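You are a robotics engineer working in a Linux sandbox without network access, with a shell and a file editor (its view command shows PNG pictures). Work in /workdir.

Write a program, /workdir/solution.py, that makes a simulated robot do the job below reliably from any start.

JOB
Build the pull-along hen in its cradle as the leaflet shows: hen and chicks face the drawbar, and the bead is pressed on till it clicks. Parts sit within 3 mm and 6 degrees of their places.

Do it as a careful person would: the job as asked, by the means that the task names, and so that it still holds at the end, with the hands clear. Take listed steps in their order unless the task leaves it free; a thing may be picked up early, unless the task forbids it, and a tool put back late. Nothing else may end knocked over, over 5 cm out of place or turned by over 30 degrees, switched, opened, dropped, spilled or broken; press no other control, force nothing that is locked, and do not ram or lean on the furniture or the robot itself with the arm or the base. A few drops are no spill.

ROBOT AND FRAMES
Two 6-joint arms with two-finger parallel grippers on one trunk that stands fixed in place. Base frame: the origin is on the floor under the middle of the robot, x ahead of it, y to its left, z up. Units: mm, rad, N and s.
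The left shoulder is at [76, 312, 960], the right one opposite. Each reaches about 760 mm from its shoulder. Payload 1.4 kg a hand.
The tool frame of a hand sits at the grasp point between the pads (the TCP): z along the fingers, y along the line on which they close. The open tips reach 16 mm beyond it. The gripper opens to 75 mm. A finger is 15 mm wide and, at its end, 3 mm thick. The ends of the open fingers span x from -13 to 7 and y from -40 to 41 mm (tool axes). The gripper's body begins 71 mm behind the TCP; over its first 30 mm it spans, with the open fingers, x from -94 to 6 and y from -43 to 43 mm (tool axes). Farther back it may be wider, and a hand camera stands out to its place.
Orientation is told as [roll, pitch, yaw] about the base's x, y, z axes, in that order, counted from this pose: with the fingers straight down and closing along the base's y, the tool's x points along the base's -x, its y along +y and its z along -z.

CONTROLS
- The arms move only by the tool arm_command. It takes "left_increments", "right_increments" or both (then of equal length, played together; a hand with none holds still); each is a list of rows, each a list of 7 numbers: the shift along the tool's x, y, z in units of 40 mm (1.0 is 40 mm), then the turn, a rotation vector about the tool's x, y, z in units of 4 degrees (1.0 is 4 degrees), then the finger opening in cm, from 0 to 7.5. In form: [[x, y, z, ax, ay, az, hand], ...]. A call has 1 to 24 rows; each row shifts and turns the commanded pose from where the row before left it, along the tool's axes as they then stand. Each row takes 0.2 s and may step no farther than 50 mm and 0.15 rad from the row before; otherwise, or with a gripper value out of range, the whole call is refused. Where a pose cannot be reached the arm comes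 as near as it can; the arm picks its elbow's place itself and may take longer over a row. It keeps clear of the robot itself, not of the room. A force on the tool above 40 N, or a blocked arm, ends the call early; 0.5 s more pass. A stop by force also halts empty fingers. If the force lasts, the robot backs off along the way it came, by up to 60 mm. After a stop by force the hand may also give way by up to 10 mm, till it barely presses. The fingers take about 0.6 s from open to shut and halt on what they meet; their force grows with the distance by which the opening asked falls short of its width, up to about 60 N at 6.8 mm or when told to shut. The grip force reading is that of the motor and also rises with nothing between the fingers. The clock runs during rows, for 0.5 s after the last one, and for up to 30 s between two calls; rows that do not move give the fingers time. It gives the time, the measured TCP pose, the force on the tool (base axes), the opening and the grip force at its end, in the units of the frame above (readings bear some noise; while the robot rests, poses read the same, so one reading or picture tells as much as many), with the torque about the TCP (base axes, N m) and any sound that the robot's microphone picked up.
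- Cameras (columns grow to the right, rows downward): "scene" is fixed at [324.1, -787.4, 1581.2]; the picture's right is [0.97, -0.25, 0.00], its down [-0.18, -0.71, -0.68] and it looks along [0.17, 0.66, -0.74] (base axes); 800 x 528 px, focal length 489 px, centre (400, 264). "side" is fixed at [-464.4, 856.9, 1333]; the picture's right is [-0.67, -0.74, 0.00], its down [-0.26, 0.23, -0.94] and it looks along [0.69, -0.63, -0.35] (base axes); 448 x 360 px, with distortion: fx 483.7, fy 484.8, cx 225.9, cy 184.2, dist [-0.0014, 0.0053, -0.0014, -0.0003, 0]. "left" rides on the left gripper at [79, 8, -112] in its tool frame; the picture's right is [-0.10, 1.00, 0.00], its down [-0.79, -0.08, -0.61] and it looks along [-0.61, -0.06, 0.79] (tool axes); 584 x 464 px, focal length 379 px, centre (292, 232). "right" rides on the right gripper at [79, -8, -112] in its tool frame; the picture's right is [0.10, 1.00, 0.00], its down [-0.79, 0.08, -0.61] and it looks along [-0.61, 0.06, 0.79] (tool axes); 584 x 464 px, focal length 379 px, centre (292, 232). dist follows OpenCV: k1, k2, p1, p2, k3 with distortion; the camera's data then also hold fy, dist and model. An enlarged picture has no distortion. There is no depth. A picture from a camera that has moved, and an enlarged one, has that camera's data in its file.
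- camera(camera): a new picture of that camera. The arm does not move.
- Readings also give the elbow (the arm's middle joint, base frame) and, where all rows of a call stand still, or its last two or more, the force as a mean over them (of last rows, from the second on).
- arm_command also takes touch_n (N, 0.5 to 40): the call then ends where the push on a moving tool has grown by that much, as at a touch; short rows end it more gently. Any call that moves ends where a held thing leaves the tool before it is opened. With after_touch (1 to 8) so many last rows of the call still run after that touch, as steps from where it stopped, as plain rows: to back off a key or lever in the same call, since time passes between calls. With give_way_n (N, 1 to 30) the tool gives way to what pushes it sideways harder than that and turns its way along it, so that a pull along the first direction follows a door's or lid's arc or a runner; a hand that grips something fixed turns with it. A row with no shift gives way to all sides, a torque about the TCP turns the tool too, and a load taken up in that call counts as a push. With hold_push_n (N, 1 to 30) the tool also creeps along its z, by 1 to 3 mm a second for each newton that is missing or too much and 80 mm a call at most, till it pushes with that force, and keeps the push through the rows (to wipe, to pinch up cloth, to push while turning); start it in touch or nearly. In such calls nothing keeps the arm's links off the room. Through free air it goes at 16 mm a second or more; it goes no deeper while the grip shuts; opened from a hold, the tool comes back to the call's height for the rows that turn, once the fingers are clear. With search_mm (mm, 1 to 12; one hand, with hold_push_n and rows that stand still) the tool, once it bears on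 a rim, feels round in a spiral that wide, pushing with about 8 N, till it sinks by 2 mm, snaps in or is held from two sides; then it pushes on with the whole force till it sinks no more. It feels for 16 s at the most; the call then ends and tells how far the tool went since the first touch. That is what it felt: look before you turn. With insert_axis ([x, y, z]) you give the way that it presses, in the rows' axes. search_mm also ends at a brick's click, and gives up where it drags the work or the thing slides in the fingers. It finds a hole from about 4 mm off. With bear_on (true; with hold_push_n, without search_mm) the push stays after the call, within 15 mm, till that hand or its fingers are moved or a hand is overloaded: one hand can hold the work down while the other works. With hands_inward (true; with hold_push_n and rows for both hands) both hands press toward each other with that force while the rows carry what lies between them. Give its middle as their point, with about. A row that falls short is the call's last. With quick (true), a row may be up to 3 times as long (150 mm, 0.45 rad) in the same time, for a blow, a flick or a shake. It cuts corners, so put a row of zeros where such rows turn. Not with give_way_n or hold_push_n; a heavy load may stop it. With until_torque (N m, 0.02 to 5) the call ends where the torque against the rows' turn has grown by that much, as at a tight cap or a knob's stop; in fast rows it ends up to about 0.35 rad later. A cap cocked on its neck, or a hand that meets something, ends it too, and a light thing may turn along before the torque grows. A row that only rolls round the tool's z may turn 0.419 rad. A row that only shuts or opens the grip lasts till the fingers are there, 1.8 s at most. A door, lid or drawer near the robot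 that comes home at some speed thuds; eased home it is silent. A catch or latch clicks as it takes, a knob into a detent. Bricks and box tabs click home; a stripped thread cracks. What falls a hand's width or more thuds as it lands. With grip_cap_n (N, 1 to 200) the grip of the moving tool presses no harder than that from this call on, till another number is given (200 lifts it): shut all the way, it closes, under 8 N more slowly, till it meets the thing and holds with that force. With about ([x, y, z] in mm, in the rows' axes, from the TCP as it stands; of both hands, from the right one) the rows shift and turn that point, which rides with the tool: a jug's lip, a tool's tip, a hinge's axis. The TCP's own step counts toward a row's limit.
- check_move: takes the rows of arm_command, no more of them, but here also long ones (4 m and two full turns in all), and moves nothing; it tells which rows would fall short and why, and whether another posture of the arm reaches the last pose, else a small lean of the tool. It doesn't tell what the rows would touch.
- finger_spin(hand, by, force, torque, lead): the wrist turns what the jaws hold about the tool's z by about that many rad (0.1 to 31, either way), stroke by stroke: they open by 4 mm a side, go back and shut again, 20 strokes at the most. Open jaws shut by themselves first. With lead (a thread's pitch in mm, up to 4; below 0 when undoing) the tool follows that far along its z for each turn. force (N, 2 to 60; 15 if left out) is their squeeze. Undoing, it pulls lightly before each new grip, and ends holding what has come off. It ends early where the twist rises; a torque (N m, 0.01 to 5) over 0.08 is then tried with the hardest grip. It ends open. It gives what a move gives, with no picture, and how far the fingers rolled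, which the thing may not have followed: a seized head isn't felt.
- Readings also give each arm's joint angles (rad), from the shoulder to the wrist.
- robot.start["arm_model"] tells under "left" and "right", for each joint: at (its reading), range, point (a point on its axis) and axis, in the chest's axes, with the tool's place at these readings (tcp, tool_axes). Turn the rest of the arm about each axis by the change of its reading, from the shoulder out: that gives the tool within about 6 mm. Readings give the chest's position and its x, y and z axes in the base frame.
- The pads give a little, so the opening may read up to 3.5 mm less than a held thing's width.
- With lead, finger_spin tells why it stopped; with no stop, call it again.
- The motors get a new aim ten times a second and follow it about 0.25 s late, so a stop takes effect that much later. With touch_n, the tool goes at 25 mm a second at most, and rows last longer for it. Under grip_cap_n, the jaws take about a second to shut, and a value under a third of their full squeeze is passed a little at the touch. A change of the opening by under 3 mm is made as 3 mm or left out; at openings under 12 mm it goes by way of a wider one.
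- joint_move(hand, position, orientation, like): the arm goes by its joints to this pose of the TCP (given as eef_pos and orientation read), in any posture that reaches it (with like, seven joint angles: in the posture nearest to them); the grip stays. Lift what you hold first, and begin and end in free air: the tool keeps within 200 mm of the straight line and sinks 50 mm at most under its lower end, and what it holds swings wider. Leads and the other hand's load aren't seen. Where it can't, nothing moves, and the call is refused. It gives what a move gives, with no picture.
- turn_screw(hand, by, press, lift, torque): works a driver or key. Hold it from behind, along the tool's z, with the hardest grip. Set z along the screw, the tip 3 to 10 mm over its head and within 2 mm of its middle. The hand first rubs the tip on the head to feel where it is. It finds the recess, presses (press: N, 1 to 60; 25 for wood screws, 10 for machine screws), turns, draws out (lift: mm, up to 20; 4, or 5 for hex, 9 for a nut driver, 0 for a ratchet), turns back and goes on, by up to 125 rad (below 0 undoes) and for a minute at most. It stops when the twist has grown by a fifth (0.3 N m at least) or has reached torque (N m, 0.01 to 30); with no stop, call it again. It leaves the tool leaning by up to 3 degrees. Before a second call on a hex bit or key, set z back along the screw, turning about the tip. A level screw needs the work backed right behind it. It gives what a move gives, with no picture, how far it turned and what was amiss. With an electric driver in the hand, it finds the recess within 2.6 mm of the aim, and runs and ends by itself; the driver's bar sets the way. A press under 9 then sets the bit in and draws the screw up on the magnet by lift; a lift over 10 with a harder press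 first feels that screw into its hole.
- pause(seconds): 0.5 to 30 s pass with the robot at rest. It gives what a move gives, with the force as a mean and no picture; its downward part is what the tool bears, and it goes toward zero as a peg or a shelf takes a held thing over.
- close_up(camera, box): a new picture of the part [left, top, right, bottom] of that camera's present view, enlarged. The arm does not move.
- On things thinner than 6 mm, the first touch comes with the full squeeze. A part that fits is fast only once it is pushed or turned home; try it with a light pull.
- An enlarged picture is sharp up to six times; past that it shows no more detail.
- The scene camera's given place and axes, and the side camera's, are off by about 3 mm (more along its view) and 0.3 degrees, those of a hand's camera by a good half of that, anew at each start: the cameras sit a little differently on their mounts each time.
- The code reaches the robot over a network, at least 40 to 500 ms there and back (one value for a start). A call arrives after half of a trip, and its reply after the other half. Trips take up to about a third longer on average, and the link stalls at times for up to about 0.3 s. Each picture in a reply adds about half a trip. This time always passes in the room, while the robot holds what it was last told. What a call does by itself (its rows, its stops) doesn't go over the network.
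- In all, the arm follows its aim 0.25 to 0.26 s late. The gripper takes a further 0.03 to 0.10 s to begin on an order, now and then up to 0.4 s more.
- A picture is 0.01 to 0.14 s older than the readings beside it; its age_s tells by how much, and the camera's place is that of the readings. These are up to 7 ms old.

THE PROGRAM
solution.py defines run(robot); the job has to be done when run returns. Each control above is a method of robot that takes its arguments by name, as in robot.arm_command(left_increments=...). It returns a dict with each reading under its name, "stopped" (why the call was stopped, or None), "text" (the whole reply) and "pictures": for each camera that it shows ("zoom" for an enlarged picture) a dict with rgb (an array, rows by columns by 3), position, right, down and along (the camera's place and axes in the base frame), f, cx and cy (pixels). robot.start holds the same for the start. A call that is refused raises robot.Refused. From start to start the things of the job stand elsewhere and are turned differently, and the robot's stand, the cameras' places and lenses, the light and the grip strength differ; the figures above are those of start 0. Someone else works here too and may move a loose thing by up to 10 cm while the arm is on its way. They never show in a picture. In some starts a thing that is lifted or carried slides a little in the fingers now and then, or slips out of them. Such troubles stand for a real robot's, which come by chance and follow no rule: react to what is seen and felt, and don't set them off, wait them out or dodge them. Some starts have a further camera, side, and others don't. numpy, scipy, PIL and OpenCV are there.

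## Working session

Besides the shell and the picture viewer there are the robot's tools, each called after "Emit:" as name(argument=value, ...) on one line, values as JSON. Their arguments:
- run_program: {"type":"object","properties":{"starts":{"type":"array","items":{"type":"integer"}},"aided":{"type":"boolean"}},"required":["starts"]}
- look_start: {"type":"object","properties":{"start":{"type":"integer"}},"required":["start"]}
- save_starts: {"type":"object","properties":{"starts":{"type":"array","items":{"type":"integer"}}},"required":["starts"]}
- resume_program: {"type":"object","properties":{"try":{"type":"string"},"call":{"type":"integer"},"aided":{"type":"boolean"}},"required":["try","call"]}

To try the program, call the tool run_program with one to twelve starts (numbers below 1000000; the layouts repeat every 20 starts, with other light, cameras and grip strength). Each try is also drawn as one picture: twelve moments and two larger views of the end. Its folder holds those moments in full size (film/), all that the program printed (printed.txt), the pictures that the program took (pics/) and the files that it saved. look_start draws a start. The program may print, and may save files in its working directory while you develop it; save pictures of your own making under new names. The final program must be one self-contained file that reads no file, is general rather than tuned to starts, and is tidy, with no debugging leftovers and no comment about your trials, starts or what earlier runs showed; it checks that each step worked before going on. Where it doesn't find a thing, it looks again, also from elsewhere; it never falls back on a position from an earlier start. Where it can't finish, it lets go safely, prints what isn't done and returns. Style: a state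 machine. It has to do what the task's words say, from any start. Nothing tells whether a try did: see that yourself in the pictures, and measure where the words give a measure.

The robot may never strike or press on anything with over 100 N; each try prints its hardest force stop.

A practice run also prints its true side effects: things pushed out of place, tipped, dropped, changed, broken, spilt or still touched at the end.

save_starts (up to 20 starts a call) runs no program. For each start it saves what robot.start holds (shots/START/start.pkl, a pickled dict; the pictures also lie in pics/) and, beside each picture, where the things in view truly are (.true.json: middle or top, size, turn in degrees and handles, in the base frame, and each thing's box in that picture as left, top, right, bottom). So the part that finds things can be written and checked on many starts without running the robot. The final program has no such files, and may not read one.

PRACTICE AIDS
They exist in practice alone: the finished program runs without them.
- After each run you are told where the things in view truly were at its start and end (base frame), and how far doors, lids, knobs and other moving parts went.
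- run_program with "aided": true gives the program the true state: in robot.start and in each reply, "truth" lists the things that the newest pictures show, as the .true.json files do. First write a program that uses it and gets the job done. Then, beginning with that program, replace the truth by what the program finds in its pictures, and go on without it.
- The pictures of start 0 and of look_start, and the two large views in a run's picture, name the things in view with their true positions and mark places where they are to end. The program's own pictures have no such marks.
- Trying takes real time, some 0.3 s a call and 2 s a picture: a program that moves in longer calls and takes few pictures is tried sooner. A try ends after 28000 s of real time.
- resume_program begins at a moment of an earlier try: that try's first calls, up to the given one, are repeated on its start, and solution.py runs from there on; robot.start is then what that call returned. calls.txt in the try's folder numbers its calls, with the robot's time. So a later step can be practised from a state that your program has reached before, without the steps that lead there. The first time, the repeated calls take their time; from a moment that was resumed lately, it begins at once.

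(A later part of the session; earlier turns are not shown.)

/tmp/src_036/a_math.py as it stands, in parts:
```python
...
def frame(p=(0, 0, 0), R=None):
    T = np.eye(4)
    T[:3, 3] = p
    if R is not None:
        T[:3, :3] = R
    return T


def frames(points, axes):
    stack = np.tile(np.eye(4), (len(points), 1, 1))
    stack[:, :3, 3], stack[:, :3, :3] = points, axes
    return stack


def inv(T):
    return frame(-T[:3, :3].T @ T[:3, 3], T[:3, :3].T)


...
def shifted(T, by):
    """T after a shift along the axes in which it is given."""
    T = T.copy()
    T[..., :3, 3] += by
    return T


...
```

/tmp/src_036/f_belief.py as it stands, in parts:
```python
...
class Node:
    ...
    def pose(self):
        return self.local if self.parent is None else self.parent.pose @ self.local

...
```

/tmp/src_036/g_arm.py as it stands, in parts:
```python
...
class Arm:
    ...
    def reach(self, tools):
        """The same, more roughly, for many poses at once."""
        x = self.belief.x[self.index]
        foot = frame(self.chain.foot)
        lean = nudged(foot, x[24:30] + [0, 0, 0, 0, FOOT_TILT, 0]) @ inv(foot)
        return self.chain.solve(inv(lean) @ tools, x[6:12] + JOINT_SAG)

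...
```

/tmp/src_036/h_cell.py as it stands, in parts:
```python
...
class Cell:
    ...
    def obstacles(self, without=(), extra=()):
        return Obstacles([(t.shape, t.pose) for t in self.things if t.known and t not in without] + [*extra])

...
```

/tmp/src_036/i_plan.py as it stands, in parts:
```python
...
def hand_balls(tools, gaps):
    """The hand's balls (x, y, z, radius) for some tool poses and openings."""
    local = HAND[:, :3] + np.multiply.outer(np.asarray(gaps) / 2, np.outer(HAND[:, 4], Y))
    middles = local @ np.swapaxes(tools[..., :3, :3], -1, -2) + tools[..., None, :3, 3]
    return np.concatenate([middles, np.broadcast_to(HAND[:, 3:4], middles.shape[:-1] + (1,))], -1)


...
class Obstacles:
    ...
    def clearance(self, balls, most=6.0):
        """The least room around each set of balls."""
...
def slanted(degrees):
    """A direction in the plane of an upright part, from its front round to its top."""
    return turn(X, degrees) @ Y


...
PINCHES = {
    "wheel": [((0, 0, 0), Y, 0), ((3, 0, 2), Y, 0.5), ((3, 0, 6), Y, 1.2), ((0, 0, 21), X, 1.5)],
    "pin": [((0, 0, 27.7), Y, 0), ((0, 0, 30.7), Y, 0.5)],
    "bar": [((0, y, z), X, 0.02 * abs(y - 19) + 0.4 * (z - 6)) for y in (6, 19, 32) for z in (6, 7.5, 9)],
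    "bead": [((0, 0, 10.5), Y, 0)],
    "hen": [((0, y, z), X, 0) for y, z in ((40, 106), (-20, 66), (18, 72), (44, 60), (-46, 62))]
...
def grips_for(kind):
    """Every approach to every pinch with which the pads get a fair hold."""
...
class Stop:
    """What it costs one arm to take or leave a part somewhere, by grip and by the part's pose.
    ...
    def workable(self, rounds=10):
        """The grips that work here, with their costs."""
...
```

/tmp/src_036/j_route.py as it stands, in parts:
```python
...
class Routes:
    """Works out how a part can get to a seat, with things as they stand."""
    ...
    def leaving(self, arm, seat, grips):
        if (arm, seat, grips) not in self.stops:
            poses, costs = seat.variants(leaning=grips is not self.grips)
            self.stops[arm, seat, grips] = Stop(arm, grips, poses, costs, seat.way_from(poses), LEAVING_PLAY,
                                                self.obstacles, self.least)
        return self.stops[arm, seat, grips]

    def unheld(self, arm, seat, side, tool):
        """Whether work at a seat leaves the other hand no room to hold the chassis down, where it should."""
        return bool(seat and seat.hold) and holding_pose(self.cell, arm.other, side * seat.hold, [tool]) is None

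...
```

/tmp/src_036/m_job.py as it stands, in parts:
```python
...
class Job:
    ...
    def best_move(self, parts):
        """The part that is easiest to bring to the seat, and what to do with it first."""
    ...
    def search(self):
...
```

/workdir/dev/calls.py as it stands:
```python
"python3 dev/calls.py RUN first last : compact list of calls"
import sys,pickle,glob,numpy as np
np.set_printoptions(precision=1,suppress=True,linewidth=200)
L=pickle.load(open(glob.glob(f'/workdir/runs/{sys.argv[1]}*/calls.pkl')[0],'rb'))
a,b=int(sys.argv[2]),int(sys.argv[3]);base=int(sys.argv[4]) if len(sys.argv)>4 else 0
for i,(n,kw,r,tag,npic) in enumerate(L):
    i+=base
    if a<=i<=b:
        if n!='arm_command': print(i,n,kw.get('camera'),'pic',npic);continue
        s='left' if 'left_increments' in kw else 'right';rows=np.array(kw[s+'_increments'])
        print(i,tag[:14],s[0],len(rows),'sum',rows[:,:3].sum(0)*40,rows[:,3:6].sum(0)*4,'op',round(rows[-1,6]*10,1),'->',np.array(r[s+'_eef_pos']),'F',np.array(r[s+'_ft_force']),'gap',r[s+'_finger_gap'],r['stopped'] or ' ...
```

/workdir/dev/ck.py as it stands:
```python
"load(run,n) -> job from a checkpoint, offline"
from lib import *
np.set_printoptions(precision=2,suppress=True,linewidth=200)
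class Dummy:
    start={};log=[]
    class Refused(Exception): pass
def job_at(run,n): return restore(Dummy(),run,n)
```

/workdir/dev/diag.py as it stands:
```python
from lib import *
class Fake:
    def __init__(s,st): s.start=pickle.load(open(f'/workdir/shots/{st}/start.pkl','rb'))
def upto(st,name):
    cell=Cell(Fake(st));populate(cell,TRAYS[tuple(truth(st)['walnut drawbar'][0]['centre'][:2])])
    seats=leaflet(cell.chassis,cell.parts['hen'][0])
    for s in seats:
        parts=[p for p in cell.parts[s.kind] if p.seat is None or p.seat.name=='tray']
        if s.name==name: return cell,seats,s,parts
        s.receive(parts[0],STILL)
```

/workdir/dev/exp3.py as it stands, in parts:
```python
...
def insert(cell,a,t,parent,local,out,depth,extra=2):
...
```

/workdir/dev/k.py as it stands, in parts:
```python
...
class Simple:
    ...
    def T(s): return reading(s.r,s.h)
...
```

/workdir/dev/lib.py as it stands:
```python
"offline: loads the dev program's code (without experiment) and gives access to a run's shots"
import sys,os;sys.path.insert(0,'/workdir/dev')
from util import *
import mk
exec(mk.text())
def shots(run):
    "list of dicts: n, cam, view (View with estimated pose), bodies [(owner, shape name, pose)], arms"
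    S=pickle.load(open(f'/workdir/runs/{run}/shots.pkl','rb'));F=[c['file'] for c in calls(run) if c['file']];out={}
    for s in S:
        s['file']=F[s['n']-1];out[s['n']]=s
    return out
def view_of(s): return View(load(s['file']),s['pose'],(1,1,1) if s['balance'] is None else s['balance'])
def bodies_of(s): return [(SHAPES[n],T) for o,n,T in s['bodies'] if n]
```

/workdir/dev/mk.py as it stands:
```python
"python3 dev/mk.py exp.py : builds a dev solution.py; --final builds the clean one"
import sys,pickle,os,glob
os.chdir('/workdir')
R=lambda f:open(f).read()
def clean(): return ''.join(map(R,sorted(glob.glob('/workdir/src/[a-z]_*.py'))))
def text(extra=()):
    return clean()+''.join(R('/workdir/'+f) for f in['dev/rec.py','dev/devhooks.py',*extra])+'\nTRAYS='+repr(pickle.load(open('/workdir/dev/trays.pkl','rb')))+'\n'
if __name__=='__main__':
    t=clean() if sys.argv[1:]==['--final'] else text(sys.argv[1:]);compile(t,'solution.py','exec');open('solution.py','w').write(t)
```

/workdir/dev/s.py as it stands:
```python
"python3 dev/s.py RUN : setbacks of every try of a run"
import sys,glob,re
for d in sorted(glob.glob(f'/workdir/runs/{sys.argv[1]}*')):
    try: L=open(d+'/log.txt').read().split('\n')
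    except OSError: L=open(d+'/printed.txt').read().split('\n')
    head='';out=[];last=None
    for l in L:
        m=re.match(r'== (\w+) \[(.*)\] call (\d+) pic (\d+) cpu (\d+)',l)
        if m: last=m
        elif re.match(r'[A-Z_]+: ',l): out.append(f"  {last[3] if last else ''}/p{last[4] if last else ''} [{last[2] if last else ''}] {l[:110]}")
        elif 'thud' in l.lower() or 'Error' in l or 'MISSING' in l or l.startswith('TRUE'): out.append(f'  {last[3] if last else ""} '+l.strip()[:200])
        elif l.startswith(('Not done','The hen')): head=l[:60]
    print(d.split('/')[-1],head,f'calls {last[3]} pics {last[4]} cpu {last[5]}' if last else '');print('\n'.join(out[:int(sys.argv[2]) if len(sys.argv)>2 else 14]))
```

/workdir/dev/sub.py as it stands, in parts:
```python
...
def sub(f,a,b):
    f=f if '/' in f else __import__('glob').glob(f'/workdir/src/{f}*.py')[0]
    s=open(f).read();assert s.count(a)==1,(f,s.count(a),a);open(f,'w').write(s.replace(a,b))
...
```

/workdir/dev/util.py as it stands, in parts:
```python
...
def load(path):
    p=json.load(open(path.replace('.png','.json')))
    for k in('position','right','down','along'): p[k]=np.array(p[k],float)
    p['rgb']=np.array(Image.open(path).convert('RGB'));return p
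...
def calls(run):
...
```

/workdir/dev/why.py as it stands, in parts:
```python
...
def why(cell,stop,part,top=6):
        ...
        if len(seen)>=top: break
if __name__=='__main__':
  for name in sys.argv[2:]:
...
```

```bash
cd /workdir; for r in 036_start9 036_start11 035_start7; do echo $r; awk '/^== .*\[right wing\]/{p=1} /^== .*\[(blue|left wing)/{p=0} p' runs/$r/log.txt | grep "watch\|advance\|judge\|in hand\|bear" | tr -s ' ' | cut -c1-110 ; done; grep -n "FINGER =" -A4 src/*.py; grep -n "JOINT_RANGE =" -A2 src/b_kin.py; grep -n "def wing_shape" -A8 src/d_parts.py; grep -n '"wing"' src/d_parts.py
```

```text
036_start9
 in hand [-0.5 0.39 0.36 -2.93 -2.23 -1.04] gap 9.2 width 9.8
 in hand [-0.95 -0.4 -1.47 -2.93 1.88 -2.26] gap 37.4 width 38.1
 watch [ 27.33 -10.06 7.74 4.08 -2.89 6.56] hold [ 0.21 -0.88 -0.28 0. 0.3 0.16] ch [ 0.33 -0.16 0.01]
 watch [16.63 -1.43 -0.15 -0.07 0.1 2.48] hold [-0.12 -1.08 -0.17 -0.2 0.23 0.22] ch [ 0.54 -0.42 0. ]
 bear right 26.0 miss [-2.1 -1.04 -0.95] z 795.6 dir [ 0.15 0. -0.99]
 watch [16.08 -1.29 -0.22 -0.14 0.08 2.42] hold [ 0. -1.47 -0.22 -0.21 0.25 0.08] ch [ 0.08 -0.08 0.02]
 advance F 2.0 -> [ 8.78 1.16 2.43 -0.77 0.02 2.1 ] read [ 9.1 -2.8 -0.9]
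 watch [12. 1. -0.42 -0.55 3.51 2.25] hold [-0. -1.45 -0.21 -0.21 0.24 0.08] ch [-0.24 0.05 0.01]
 advance F 1.5 -> [ 1.6 0.56 0.61 -0.6 -0.06 1.71] read [ 7.9 -1.4 -2.2]
 watch [ 1.82 -0.07 0.47 -0.48 -1.77 1.25] hold [-0. -1.45 -0.21 -0.22 0.25 0.07] ch [-0.11 0.1 0.01]
 judge right wing left right GOOD [ 0.09 -0.38 -0.69 -1.02 -0.12 -0.15]
036_start11
 in hand [ 0.02 0.14 1.15 -1.46 -2.32 -0.29] gap 9.4 width 9.8
 in hand [-0.76 -0.06 -0.32 -0.43 0.6 -0.18] gap 37.1 width 38.1
 watch [28.3 -5.95 7.62 2.87 -2.33 3.25] hold [ 0.34 -0.67 -0.13 0.11 0.22 0.04] ch [-0. 0.92 0.01]
 watch [20.44 -0.12 -2.61 0.04 -0.01 0.08] hold [ 0.25 -0.41 0.02 -0.03 0.12 0.12] ch [-0.01 0.89 0.01]
 bear right 26.0 miss [-1.55 -0.41 -1.17] z 795.5 dir [ 0.15 0. -0.99]
 watch [19.85 0.18 -3.05 0.1 0.11 0.08] hold [ 0.24 -0.4 0.02 -0.04 0.11 0.12] ch [0.16 0.74 0.01]
 advance F 2.0 -> [ 9.44 1.84 2.6 -0.67 -0.35 -0.14] read [11.1 -3.3 -2.7]
 watch [12.21 0.87 -0.15 0.55 3.05 0.07] hold [ 0.25 -0.4 0.03 -0.04 0.11 0.12] ch [ 0.25 0.72 -3.11]
 watch [17.79 1.37 1.48 -0.96 -3.16 0.05] hold [ 0.25 -0.4 0.03 -0.04 0.11 0.12] ch [ 0.22 0.68 -3.1 ]
 watch [20.17 -0.98 0.96 -0.24 -0.21 -0.01] hold [ 0.25 -0.4 0.02 -0.04 0.11 0.12] ch [ 0.26 0.53 -2.99]
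 advance F 2.0 -> [ 2.9 0.24 0.35 -0.95 1.31 -0.86] read [ 9.4 -0.7 -3.4]
 watch [ 2.56 0.06 -0.32 -0.9 1.42 -0.88] hold [ 0.25 -0.4 0.03 -0.04 0.11 0.12] ch [ 0.39 0.31 -2.09]
 watch [ 2.58 0.05 -0.33 -0.88 1.43 -0.88] hold [ 0.25 -0.4 0.03 -0.04 0.11 0.12] ch [ 0.4 0.29 -2.09]
 judge right wing left right GOOD [ 0.07 -0.4 -0.81 -0.76 -0.09 0.04]
035_start7
 in hand [ 0.03 -0.28 0.37 -2.69 -2.35 -0.13] gap 9.4 width 9.8
 in hand [ 0.15 0.07 -0.08 -0.27 0.94 -2.57] gap 37.1 width 38.1
 watch [29.88 -8.72 3.69 4.44 -2.26 4.42] hold [ 0.31 -0.57 0.03 0.23 0.24 0.29] ch [-0.29 0.91 0. ]
 watch [18.73 0.18 -0.05 -0.19 0.08 0.09] hold [ 0.4 -0.61 -0.02 0.01 0.1 0.28] ch [-0.27 0.92 0. ]
 bear right 26.0 miss [-2.42 -1. -0.66] z 796.1 dir [ 0.15 0. -0.99]
 watch [18.24 0.29 -0.31 -0.2 0.09 0.04] hold [ 0.39 -0.62 -0.05 0.02 0.08 0.28] ch [-0.04 0.8 0. ]
 advance F 2.0 -> [ 5.71 0.1 0.88 -0.35 0.81 -1. ] read [ 8.9 -1.6 -3.5]
 watch [ 6.21 0.09 0.33 -0.29 0.87 -1.41] hold [ 0.39 -0.61 -0.05 0.02 0.08 0.28] ch [-0.25 0.5 0. ]
 watch [ 6.23 0.08 0.32 -0.3 0.86 -1.41] hold [ 0.39 -0.61 -0.05 0.02 0.08 0.28] ch [-0.25 0.51 -0. ]
 judge right wing left right GOOD [-0.07 -0.26 -0.55 -0.89 -0.06 -0.29]
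src/d_parts.py:31:FINGER = np.array([
src/d_parts.py-32-    (16, -3.9, 6.7, 0, 2.8), (11, -8.6, 6.7, 0, 3.6), (6, -13.1, 6.7, 0, 4.6), (-5, -23.2, 6.7, 0.5, 6.3),
src/d_parts.py-33-    (-15, -32.1, 6.7, 1.1, 9.1), (-25, -41, 6.7, 1.8, 13.5), (-35, -51.6, 6.7, 2.4, 17.6),
src/d_parts.py-34-    (-45, -68, 6.7, 2.9, 21.8), (-50, -86.7, 6.7, 3.3, 23.8), (-58, -94, 6.7, 3.7, 27)])
src/d_parts.py-35-# Each limb's radius and length.
9:JOINT_RANGE = np.array([[-2.583, 3.019], [-1.535, 2.059], [0.035, 3.054],
10-                        [-1.535, 1.535], [0.2, 2.94], [-2.059, 2.059]])
11-
131:    "wing": upright("walnut", WING, 4.9, 1, holes=[(circle(y, 0, 4.2, 16), 1) for y in (12.9, -12.9)]),
```

```bash
cd /workdir/dev; cat > t14.py <<'EOF'
from ck import *
import re
X_=[((x, y, z), slanted(a), cost + 0.2 * abs(x)) for x in (-2.5, 0, 2.5) for y, z, a, cost in (
                (-0.6, 8, -9, 1.5), (6.5, 0.5, 88, 1), (6, 1, 105, 1), (-0.7, 3.3, 30, 1), (4.5, -0.5, 51, 1.5), (2.5,-2.2,21,1.5))]
PINCHES['wing']=PINCHES['wing'][:6]+X_
G=grips_for('wing');print(len(G.costs),np.unique(G.widths.round(),return_counts=True))
for run in sys.argv[1:]:
    L=open(f'/workdir/runs/{run}/log.txt').read()
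    n=int(re.search(r'CHECKPOINT\D*(\d+)[^\n]*right wing',L)[1])
    job=job_at(run,n);cell=job.cell;seat=next(s for s in job.seats if not s.done)
    parts=[t for t in cell.things if t.kind=='wing']
    print(run,n,seat.name,[p.pose[:3,3].round() for p in parts])
    R=Routes(cell,parts[0],.4)
    for arm in cell.arms.values():
        stop=R.leaving(arm,seat,R.grips);w=stop.workable();print(' ',arm.side,len(w.costs))
        for wd in np.unique(w.widths.round()):
            k=np.argmin(w.costs+99*(w.widths.round()!=wd));T=stop.poses[w.origins[k]]@w.frames[k]
            print('     w',wd,'n',(w.widths.round()==wd).sum(),'cost',w.costs[k].round(1),'dir',T[:3,2],'x',T[:3,0],'short',(T@inv(w.frames[k]))[0,3].round()-seat.pose[0,3].round(),'unheld',R.unheld(arm,seat,1,T))
    job.seat=seat;p,m=job.best_move(parts);print('  best',m.cost,m.arm.side,m.width)
EOF
python3 t14.py 036_start24 036_start26 036_start9
```

```text
11096 (array([10., 37., 38., 39., 45., 46., 49., 50., 58., 59.]), array([2880, 1440, 1012,    4, 1281,  159, 1440, 1440,   10, 1430]))
036_start24 665 right wing [array([ 475., -459.,  764.]), array([ 510., -527.,  764.])]
  left 0
  right 0
  best 26.24040448076903 right 9.800000000000015
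036_start26 580 right wing [array([ 561., -472.,  764.]), array([ 563., -548.,  764.])]
  left 4
     w 38.0 n 4 cost 11.0 dir [ 0.05 -0.96 -0.26] x [-1.   -0.05 -0.01] short 8.0 unheld False
  right 0
  best 56.463112785848146 right 9.8
036_start9 640 right wing [array([ 456., -437.,  765.]), array([ 454., -513.,  765.])]
  left 8
     w 38.0 n 8 cost 10.0 dir [ 0.01 -0.97 -0.26] x [-1.   -0.01 -0.  ] short 6.0 unheld False
  right 0
  best 17.732098200744304 right 9.800000000000015
```

```bash
cd /workdir/dev; cat >> t14.py <<'EOF'
    arm=cell.arms['right'];stop=R.leaving(arm,seat,R.grips);st=Stop(arm,R.grips,stop.poses,0,stop.ways,stop.play,R.obstacles,.4)
    src=open('/workdir/dev/why.py').read();exec(src[src.index('def why'):src.index("if __name__")])
    why(cell,st,parts[0],12)
    print(seat.pose[:3,3],seat.host.pose[:3,3])
EOF
python3 t14.py 036_start9
```

```text
11096 (array([10., 37., 38., 39., 45., 46., 49., 50., 58., 59.]), array([2880, 1440, 1012,    4, 1281,  159, 1440, 1440,   10, 1430]))
036_start9 640 right wing [array([ 456., -437.,  765.]), array([ 454., -513.,  765.])]
  left 8
     w 38.0 n 8 cost 10.0 dir [ 0.01 -0.97 -0.26] x [-1.   -0.01 -0.  ] short 6.0 unheld False
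  right 0
  best 17.732098200744304 right 9.800000000000015
   w 37 pose 3 cost 3.9 dir [ 0.15  0.99 -0.04] x [-0.99  0.15 -0.01] tcp [575. -28. 844.] room -4.8 check 0 wheel4 ball [ -44.    0. -160.   42.] at [ 595. -193.  850.]
   w 37 pose 3 cost 3.3 dir [1.   0.01 0.  ] x [-0.01  1.   -0.04] tcp [561. -17. 843.] room -5.3 check 5 hen12 ball [ -6.  -9. -30.   7.] at [543. -23. 817.]
   w 45 pose 3 cost 1.8 dir [1.   0.01 0.  ] x [-0.01  0.78 -0.63] tcp [561. -19. 842.] room -5.3 check 5 hen12 ball [-12.  -9. -30.   7.] at [543. -48. 826.]
   w 50 pose 2 cost 1.3 dir [1.   0.01 0.  ] x [-0.    0.36 -0.93] tcp [559. -21. 840.] room -5.4 check 5 hen12 ball [-26.  -9. -30.   7.] at [543. -62. 852.]
   w 49 pose 2 cost 1.4 dir [1.   0.01 0.  ] x [-0.    0.5  -0.87] tcp [559. -24. 846.] room -5.6 check 5 hen12 ball [-33.   9. -30.   7.] at [542. -12. 890.]
   w 59 pose 2 cost 0.9 dir [ 1.    0.   -0.05] x [-0.05 -0.16 -0.99] tcp [559. -25. 851.] room -5.6 check 5 hen12 ball [-40.   9. -30.   7.] at [544.  18. 886.]
   w 45 pose 3 cost 2.0 dir [ 0.2   0.76 -0.62] x [-0.98  0.15 -0.13] tcp [574. -28. 849.] room -5.7 check 1 hen12 ball [ -1. -13. -48.  10.] at [566. -86. 852.]
   w 10 pose 2 cost 2.1 dir [-0.01  0.91 -0.41] x [ 0.01 -0.41 -0.91] tcp [573. -52. 854.] room -5.7 check 0 hen12 ball [  0.  11. -38.   9.] at [554. -87. 869.]
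   w 59 pose 0 cost 1.1 dir [1.   0.01 0.  ] x [ 0.   -0.16 -0.99] tcp [553. -25. 850.] room -5.9 check 5 hen12 ball [-19.  -9. -30.   7.] at [543. -60. 875.]
   w 10 pose 3 cost 4.4 dir [-0.01  0.86 -0.5 ] x [ 0.01 -0.5  -0.86] tcp [575. -30. 858.] room -6.0 check 1 hen12 ball [  0.  11. -38.   9.] at [560. -63. 877.]
   w 10 pose 2 cost 4.7 dir [-0.01  0.74 -0.67] x [-0.01  0.67  0.74] tcp [573. -49. 858.] room -6.0 check 1 hen12 ball [-10. -11. -38.   9.] at [559. -84. 876.]
   w 37 pose 3 cost 3.6 dir [ 0.15  0.99 -0.04] x [-0.99  0.15 -0.01] tcp [572. -23. 843.] room -6.0 check 1 hen12 ball [ -3.  15. -60.  12.] at [565. -81. 879.]
[566.79 -23.78 842.78] [551.28 -28.86 796.58]
```

```bash
cd /workdir/dev; sed -n 1,76p ../src/b_kin.py | grep -n "def solve" -A32; cat > t15.py <<'EOF'
from ck import *
import re
G=grips_for('wing')
for run in sys.argv[1:]:
    L=open(f'/workdir/runs/{run}/log.txt').read()
    n=int(re.search(r'CHECKPOINT\D*(\d+)[^\n]*right wing',L)[1])
    job=job_at(run,n);cell=job.cell;seat=next(s for s in job.seats if not s.done)
    part=[t for t in cell.things if t.kind=='wing'][0];ob=cell.obstacles([part]);arm=cell.arms['left']
    print(run,seat.pose[:3,3])
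    P=shifted(seat.pose,8*X);T=P@G.frames;k=np.nonzero((abs(G.widths-38.1)<.3)&(T[:,1,2]<-.9)&(T[:,0,0]<-.9))[0]
    q,room=arm.reach(T[k]);r2=arm.reach(T[k]@frame(-30*Z))[1];r3=arm.reach(shifted(T[k],11.3*X))[1]
    c=ob.clearance(hand_balls(T[k],G.widths[k]+7));c2=ob.clearance(hand_balls(T[k]@frame(-30*Z),G.widths[k]+7))
    for i in range(len(k)):
        if min(c[i],c2[i])>-1.5 and room[i]>-6: print('  ',T[k[i],:3,2],T[k[i],:3,3].round(1),'room',room[i].round(1),r2[i].round(1),r3[i].round(1),'clear',c[i].round(1),c2[i].round(1),'q',q[i])
EOF
python3 t15.py 036_start24 036_start26
```

```text
55:    def solve(self, T, zeros=0.0):
56-        """Joint angles for tool poses, and the room (mm) left to the nearest limit."""
57-        x, y, z = T[..., :3, 0], T[..., :3, 1], T[..., :3, 2]
58-        wrist = T[..., :3, 3] - T[..., :3, :3] @ TCP_FROM_WRIST - self.foot
59-        heading = np.arctan2(wrist[..., 1], wrist[..., 0])
60-        c, s = np.cos(heading), np.sin(heading)
61-        x_out, y_out, z_out, reach = (v[..., 0] * c + v[..., 1] * s for v in (x, y, z, wrist))
62-        pitch = np.arctan2(z_out, z[..., 2]) % (2 * np.pi)
63-        r = reach - SHOULDER_OUT - WRIST_LINK * np.sin(pitch)
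64-        h = wrist[..., 2] - WRIST_LINK * np.cos(pitch)
65-        span = np.hypot(r, h)
66-        elbow = np.arccos(np.clip((span ** 2 - UPPER_ARM ** 2 - FOREARM ** 2)
67-                                  / (2 * UPPER_ARM * FOREARM), -1, 1))
68-        upper = np.arctan2(r, h) - np.arctan2(FOREARM * np.sin(elbow),
69-                                              UPPER_ARM + FOREARM * np.cos(elbow))
70-        roll = np.arctan2(y[..., 2] * np.sin(pitch) - y_out * np.cos(pitch),
71-                          x_out * np.cos(pitch) - x[..., 2] * np.sin(pitch))
72-        lean = np.arccos(np.clip(self.sign * (z[..., 0] * s - z[..., 1] * c), -1, 1))
73-        q = np.stack([-self.sign * heading, upper, elbow + ELBOW_ZERO,
74-                      pitch - upper - elbow - ELBOW_ZERO, lean, -self.sign * roll], -1) - zeros
75-        slack = np.minimum(q - JOINT_RANGE[:, 0], JOINT_RANGE[:, 1] - q)
76-        return q, np.minimum(UPPER_ARM + FOREARM - span, 110 * slack.min(-1))
036_start24 [567.53 -30.02 842.77]
   [-0.01 -0.97 -0.26] [572.6 -12.9 844.8] room -1.6 -0.6 -13.0 clear 1.7 2.6 q [0.27 1.62 0.22 0.59 0.36 0.74]
   [-0.01 -0.97 -0.26] [575.1 -12.9 844.8] room -4.1 -3.1 -15.5 clear 4.2 5.0 q [0.27 1.62 0.22 0.59 0.36 0.74]
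   [ 0.04 -0.97 -0.26] [574.5 -12.9 844.7] room 10.1 14.3 -1.1 clear 0.6 2.2 q [0.27 1.44 0.62 0.28 0.39 0.83]
   [ 0.04 -0.97 -0.26] [577.  -13.  844.7] room 7.6 11.8 -3.6 clear 3.0 4.6 q [0.27 1.47 0.57 0.31 0.39 0.83]
   [ 0.09 -0.96 -0.25] [576.5 -13.  844.7] room 20.6 22.0 9.4 clear -0.5 1.8 q [0.27 1.37 0.79 0.1  0.44 0.9 ]
036_start26 [565.06 -27.13 842.95]
   [-0.05 -0.96 -0.26] [570.5 -10.  845. ] room -1.9 -3.9 -13.5 clear 2.8 4.4 q [0.27 1.6  0.24 0.62 0.33 0.7 ]
   [-0.   -0.97 -0.26] [569.9 -10.  845. ] room 13.6 14.7 2.2 clear 1.6 2.5 q [0.27 1.38 0.7  0.27 0.37 0.8 ]
   [-0.05 -0.96 -0.26] [573. -10. 845.] room -4.5 -6.5 -16.0 clear 4.4 6.0 q [0.27 1.6  0.24 0.63 0.33 0.69]
   [-0.   -0.97 -0.26] [572.4 -10.  845. ] room 11.0 12.6 -0.4 clear 4.1 5.0 q [0.27 1.4  0.65 0.29 0.37 0.8 ]
   [ 0.05 -0.96 -0.26] [571.9 -10.1 845. ] room 22.7 18.7 13.7 clear 0.5 2.1 q [0.27 1.31 0.86 0.08 0.41 0.88]
   [-0.   -0.97 -0.26] [574.9 -10.  845. ] room 8.5 10.0 -2.9 clear 4.7 6.0 q [0.27 1.43 0.6  0.32 0.36 0.8 ]
   [ 0.05 -0.96 -0.26] [574.4 -10.1 845. ] room 22.5 18.6 11.2 clear 2.9 4.6 q [0.27 1.33 0.83 0.1  0.41 0.88]
   [ 0.1  -0.96 -0.26] [573.8 -10.1 845. ] room 27.4 23.2 24.1 clear -0.6 1.8 q [ 0.27  1.26  0.98 -0.06  0.45  0.95]
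```

```bash
cd /workdir; python3 - <<'EOF'
import sys;sys.path.insert(0,'dev')
from sub import *
sub('i_','''for x in (-2.5, 0, 2.5) for y, z, a, cost in (
                (-0.6, 8, -9, 1.5), (7.5, -1, 79.5, 1), (6, 1, 105, 1))],''','''for y, z, a, cost, xs in (
                (-0.6, 8, -9, 1.5, (-2.5, 0, 2.5)), (7.5, -1, 79.5, 12, (-2.5, 2.5)),
                (6, 1, 105, 1, (-5.5, -4, -2.5, 0, 2.5, 4, 5.5))) for x in xs],''') if 0 else None
EOF
ls src; cat dev/sub.py; python3 dev/s.py 036_start9; dev/v 036_start9 1000 1045 | tail -32; python3 dev/calls.py 036_start9 1030 1041
```

```text
a_math.py
b_kin.py
c_shape.py
d_parts.py
e_vision.py
f_belief.py
g_arm.py
h_cell.py
i_find.py
i_plan.py
j_route.py
k_travel.py
l_search.py
m_job.py
import os;os.chdir('/workdir')
def sub(f,a,b):
    f=f if '/' in f else __import__('glob').glob(f'/workdir/src/{f}*.py')[0]
    s=open(f).read();assert s.count(a)==1,(f,s.count(a),a);open(f,'w').write(s.replace(a,b))
def between(f,a,b,new):
    "replaces from a up to (not including) b"
    f=f if '/' in f else __import__('glob').glob(f'/workdir/src/{f}*.py')[0]
    s=open(f).read();assert s.count(a)==1,(f,s.count(a),a);i=s.index(a);j=s.index(b,i+1) if b else len(s);open(f,'w').write(s[:i]+new+s[j:])
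036_start9 The hen is built. calls 1277 pics 444 cpu 342
  1036/p341 [teal feather] REACH: the right arm was stopped: stopped in row 9 (right hand): the force on the tool passed its limit at 44 
  1038/p341 [teal feather] REACH: the right arm was stopped: stopped in row 2 (right hand): the force on the tool passed its limit at 40 
  1039/p341 [teal feather] REACH: the right arm was stopped: stopped in row 2 (right hand): the force on the tool passed its limit at 40 
= line_up 1006 p329
 watch [2.6 -0.9 15.6 -0.3 -0.1 -3.5] hold [3.2 -1.3 -0.2 -1.2 -1.0 -4.5] ch [-0.2 0.3 0]
= route 1011 p333
 -> teal feather right cost 11.4 put teal feather [0 0 0 0 0 -2.5]
= approach 1011 p333
 watch [6.0 -1.3 14.5 -0.2 0 -3.6] hold [0.3 -0.6 0.3 0.2 -0.3 -0.2] ch [-0.8 0 -0.6]
= line_up 1015 p335
 watch [0 -1.7 19.6 -0.3 0.2 -5.6] hold [-0.6 -1.5 -0.1 0.1 0 -3.3] ch [-0.8 -0.3 -0.6]
 watch [1.4 -2.5 19.8 -0.3 -1.1 -3.5] hold [-0.4 -2.0 0.1 -0.4 0 -4.1] ch [-1.5 -0.5 -0.7]
 watch [-2.6 -1.5 24.0 -1.1 -1.9 -2.4] hold [-0.5 -3.5 0.2 -1.9 -0.2 -4.0] ch [-1.2 -0.6 -0.5]
= route 1036 p341
 -> teal feather left cost 18.4 grip w 9.9 dir [0 0.3 0.9] MEET
= reach 1036 p341
REACH: the right arm was stopped: stopped in row 9 (right hand): the force on the tool passed its limit at 44 N (the readings are from after the stop); the commanded pose
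= recover 1038 p341
= route 1038 p341
 -> teal feather left cost 20.4 grip w 9.9 dir [0.5 0.4 0.7] MEET
= reach 1038 p341
REACH: the right arm was stopped: stopped in row 2 (right hand): the force on the tool passed its limit at 40 N (the readings are from after the stop); the commanded pose
= recover 1039 p341
= route 1039 p341
 -> teal feather left cost 22.6 grip w 9.9 dir [0.5 0.4 0.7] MEET
= reach 1039 p341
REACH: the right arm was stopped: stopped in row 2 (right hand): the force on the tool passed its limit at 40 N (the readings are from after the stop); the commanded pose
= recover 1040 p341
= route 1040 p341
 -> teal feather left cost 24.9 grip w 9.9 dir [0.6 0.4 0.6] MEET
= reach 1040 p341
1030 line_up teal f r 2 sum [ 0.6  1.8 -0.9] [-0.2  0.2  0.2] op 0.0 -> [541.8 -56.  942.3] F [0.6 0.2 0.2] gap 9.2 
1031 line_up teal f r 2 sum [-0.8 -0.2 -0.1] [ 0.  -0.3  0.3] op 0.0 -> [541.4 -55.4 941.2] F [-1.5 -0.8  0.4] gap 9.2 
1032 line_up teal f r 2 sum [ 0.5 -0.8 -0.9] [ 0.2  0.3 -0.1] op 0.0 -> [543.  -56.6 942.6] F [0.2 0.2 0.1] gap 9.2 
1033 line_up teal f r 2 sum [-1.4  0.4  2.3] [-0.2 -0.  -0.6] op 0.0 -> [542.3 -54.9 941.6] F [-0.3 -0.3 -0.8] gap 9.2 
1034 line_up teal f r 2 sum [-2.7 -1.9 -2.5] [ 0.5 -0.3 -0.1] op 0.0 -> [547.1 -54.9 949.5] F [-1.5 -1.5  1.5] gap 9.2 
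1035 close_up right pic 340
1036 close_up left pic 341
1037 reach teal fea l 17 sum [  46.8  145.5 -196.2] [-54.3  28.9  57.7] op 75.0 -> [ 299.9  146.7 1029.8] F [-4.5  1.6 -3. ] gap 75.1 
1038 reach teal fea r 24 sum [-108.   -56.3    2.3] [ 38.8   7.6 107.1] op 0.0 -> [ 511.   -42.  1071.2] F [22.3 -1.6 17.3] gap 9.2 stopped in row 9 (right hand): the force on the tool passed its limit at 44 N (the readings are from after the stop); the commanded pose is now the measured one
1039 reach teal fea r 22 sum [ 148.1 -215.7  102.8] [ 21.5  22.7 109.7] op 0.0 -> [ 510.   -43.8 1055.5] F [15.3 -1.4  8.5] gap 9.2 stopped in row 2 (right hand): the force on the tool passed its limit at 40 N (the readings are from after the stop); the commanded pose is now the measured one
1040 reach teal fea r 21 sum [ 137.5 -208.5   94.9] [ 21.   20.5 107. ] op 0.0 -> [ 509.1  -46.9 1041.2] F [17.1 -1.1 12.6] gap 9.2 stopped in row 2 (right hand): the force on the tool passed its limit at 40 N (the readings are from after the stop); the commanded pose is now the measured one
1041 reach teal fea r 20 sum [ 126.5 -202.3   89.6] [ 20.2  18.6 103.2] op 0.0 -> [ 406.5 -157.1  841.8] F [ 2.9  0.1 -1. ] gap 9.2 
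```

```bash
cd /workdir/dev; cat calls.py; grep -n "ELBOW_ZERO =\|ELBOW_ZERO," ../src/b_kin.py | head -2; cat > t16.py <<'EOF'
from lib import *
import glob
np.set_printoptions(precision=2,suppress=True,linewidth=200)
C=calls('036_start9')
for n in range(1032,1042):
    c=C[n];r=c.get('reply') or c
    print(n,{k:(np.array(v) if 'joint' in k else v) for k,v in r.items() if k in('right_joint angles',)})
EOF
python3 t16.py; grep -n "def calls" -A12 util.py
```

```text
"python3 dev/calls.py RUN first last : compact list of calls"
import sys,pickle,glob,numpy as np
np.set_printoptions(precision=1,suppress=True,linewidth=200)
L=pickle.load(open(glob.glob(f'/workdir/runs/{sys.argv[1]}*/calls.pkl')[0],'rb'))
a,b=int(sys.argv[2]),int(sys.argv[3]);base=int(sys.argv[4]) if len(sys.argv)>4 else 0
for i,(n,kw,r,tag,npic) in enumerate(L):
    i+=base
    if a<=i<=b:
        if n!='arm_command': print(i,n,kw.get('camera'),'pic',npic);continue
        s='left' if 'left_increments' in kw else 'right';rows=np.array(kw[s+'_increments'])
        print(i,tag[:14],s[0],len(rows),'sum',rows[:,:3].sum(0)*40,rows[:,3:6].sum(0)*4,'op',round(rows[-1,6]*10,1),'->',np.array(r[s+'_eef_pos']),'F',np.array(r[s+'_ft_force']),'gap',r[s+'_finger_gap'],r['stopped'] or '')
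7:SHOULDER_OUT, ELBOW_STEP, ELBOW_ZERO = 20.0, 60.0, 0.2402
33:                                    (q[1], q[1] + q[2] - ELBOW_ZERO, pitch, pitch + np.pi / 2))
1032 {}
1033 {}
1034 {}
1035 {}
1036 {}
1037 {}
1038 {}
1039 {}
1040 {}
1041 {}
42:def calls(run):
43-    "list of (name, kw, reply, tag, picture-with-rgb or None)"
44-    log=pickle.load(open(f'/workdir/runs/{run}/calls.pkl','rb'));files=[f for f in sorted(glob.glob(f'/workdir/runs/{run}/pics/*.png'),key=lambda f:int(f.split('/')[-1].split('_')[0])) if not f.split('/')[-1].startswith('000')]
45-    out=[];k=len(files)-sum(l[0] in('camera','close_up') for l in log);last=None
46-    for name,kw,r,tag,n in log:
47-        if 'left_eef_pos' in r: last=r
48-        f=None
49-        if name in('camera','close_up'): f=files[k];k+=1
50-        out.append(dict(name=name,kw=kw,r=r,state=last,tag=tag,file=f))
51-    return out
```

```bash
cd /workdir/dev; cat > t16.py <<'EOF'
from lib import *
import glob
np.set_printoptions(precision=2,suppress=True,linewidth=200)
L=pickle.load(open('/workdir/runs/036_start9/calls.pkl','rb'))
for n in (1034,1038,1039,1040,1041):
    r=L[n][2];print(n,np.array(r['right_joint angles']),r['right_moment'],r['text'][:0])
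print(L[1038][2]['text'][:900])
# force readings against the elbow angle, over free travel
rows=[]
for f in glob.glob('/workdir/runs/03[3-6]*/calls.pkl'):
    for n,kw,r,tag,_ in pickle.load(open(f,'rb')):
        if n=='arm_command' and tag.split()[0] in('reach','approach','survey','check','line_up') :
            s='left' if 'left_increments' in kw else 'right';rows.append((r[s+'_joint angles'][2],np.linalg.norm(r[s+'_ft_force']),len(kw[s+'_increments'])))
rows=np.array(rows)
for a,b in zip((0,.3,.4,.5,.6,.7,.8,1,1.3),(.3,.4,.5,.6,.7,.8,1,1.3,3)):
    k=(rows[:,0]>=a)&(rows[:,0]<b)
    if k.any(): print(a,b,k.sum(),np.percentile(rows[k,1],[50,90,100]))
EOF
python3 t16.py; ls ../runs/036_start9/film
```

```text
1034 [ 0.24  1.2   0.    0.26  1.5   0.52 -1.41] [0.01, -0.04, -0.03] 
1038 [ 0.31  0.99  0.    0.14  1.47  0.75 -0.5 ] [0.06, -0.07, 0.06] 
1039 [ 0.31  1.02  0.    0.14  1.49  0.75 -0.49] [-0.04, 0.06, -0.02] 
1040 [ 0.3   1.04  0.    0.14  1.51  0.76 -0.46] [0.03, -0.04, -0.01] 
1041 [0.09 0.78 0.   1.52 1.05 1.02 0.76] [0.04, -0.01, 0.01] 
t: 1689.2
left_eef_pos: [300.4, 145.7, 1030.1]
left_orientation: [-0.012, -0.018, -0.005]
left_ft_force: [-0.7, 0.5, 0.2]
left_moment: [0.0, -0.03, 0.03]
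left_finger_gap: 75.1
left_grip_force: 0.0
left_joint angles: [0.496, 0.199, 0.0, 1.403, 1.518, 1.569, 0.492]
left_elbow: [123.0, 266.0, 1218.9]
right_eef_pos: [511.0, -42.0, 1071.2]
right_orientation: [0.475, -0.857, 0.836]
right_ft_force: [22.3, -1.6, 17.3]
right_moment: [0.06, -0.07, 0.06]
right_finger_gap: 9.2
right_grip_force: 45.3
right_joint angles: [0.312, 0.988, 0.0, 0.14, 1.468, 0.749, -0.501]
right_elbow: [289.0, -225.9, 1104.8]
right joints allow a turn about the tool's z of: [0.0, 0.0]
chest position: [-0.1, -0.0, 960.0]
chest axes: [[1.0, 0.0, 0.0], [0.0, 1.0, 0.0], [0.0, 0.0, 1.0]]
stops so far: 1, the hardest at 44 N
stopped in row 9 (right hand): the force on the tool passed its limit at 44 N (the readings are from afte
0 0.3 2884 [ 3.88  8.14 28.8 ]
00_0s.png
01_64s.png
02_115s.png
03_193s.png
04_317s.png
05_491s.png
06_675s.png
07_878s.png
08_1081s.png
09_1357s.png
10_1670s.png
11_2042s.png
```

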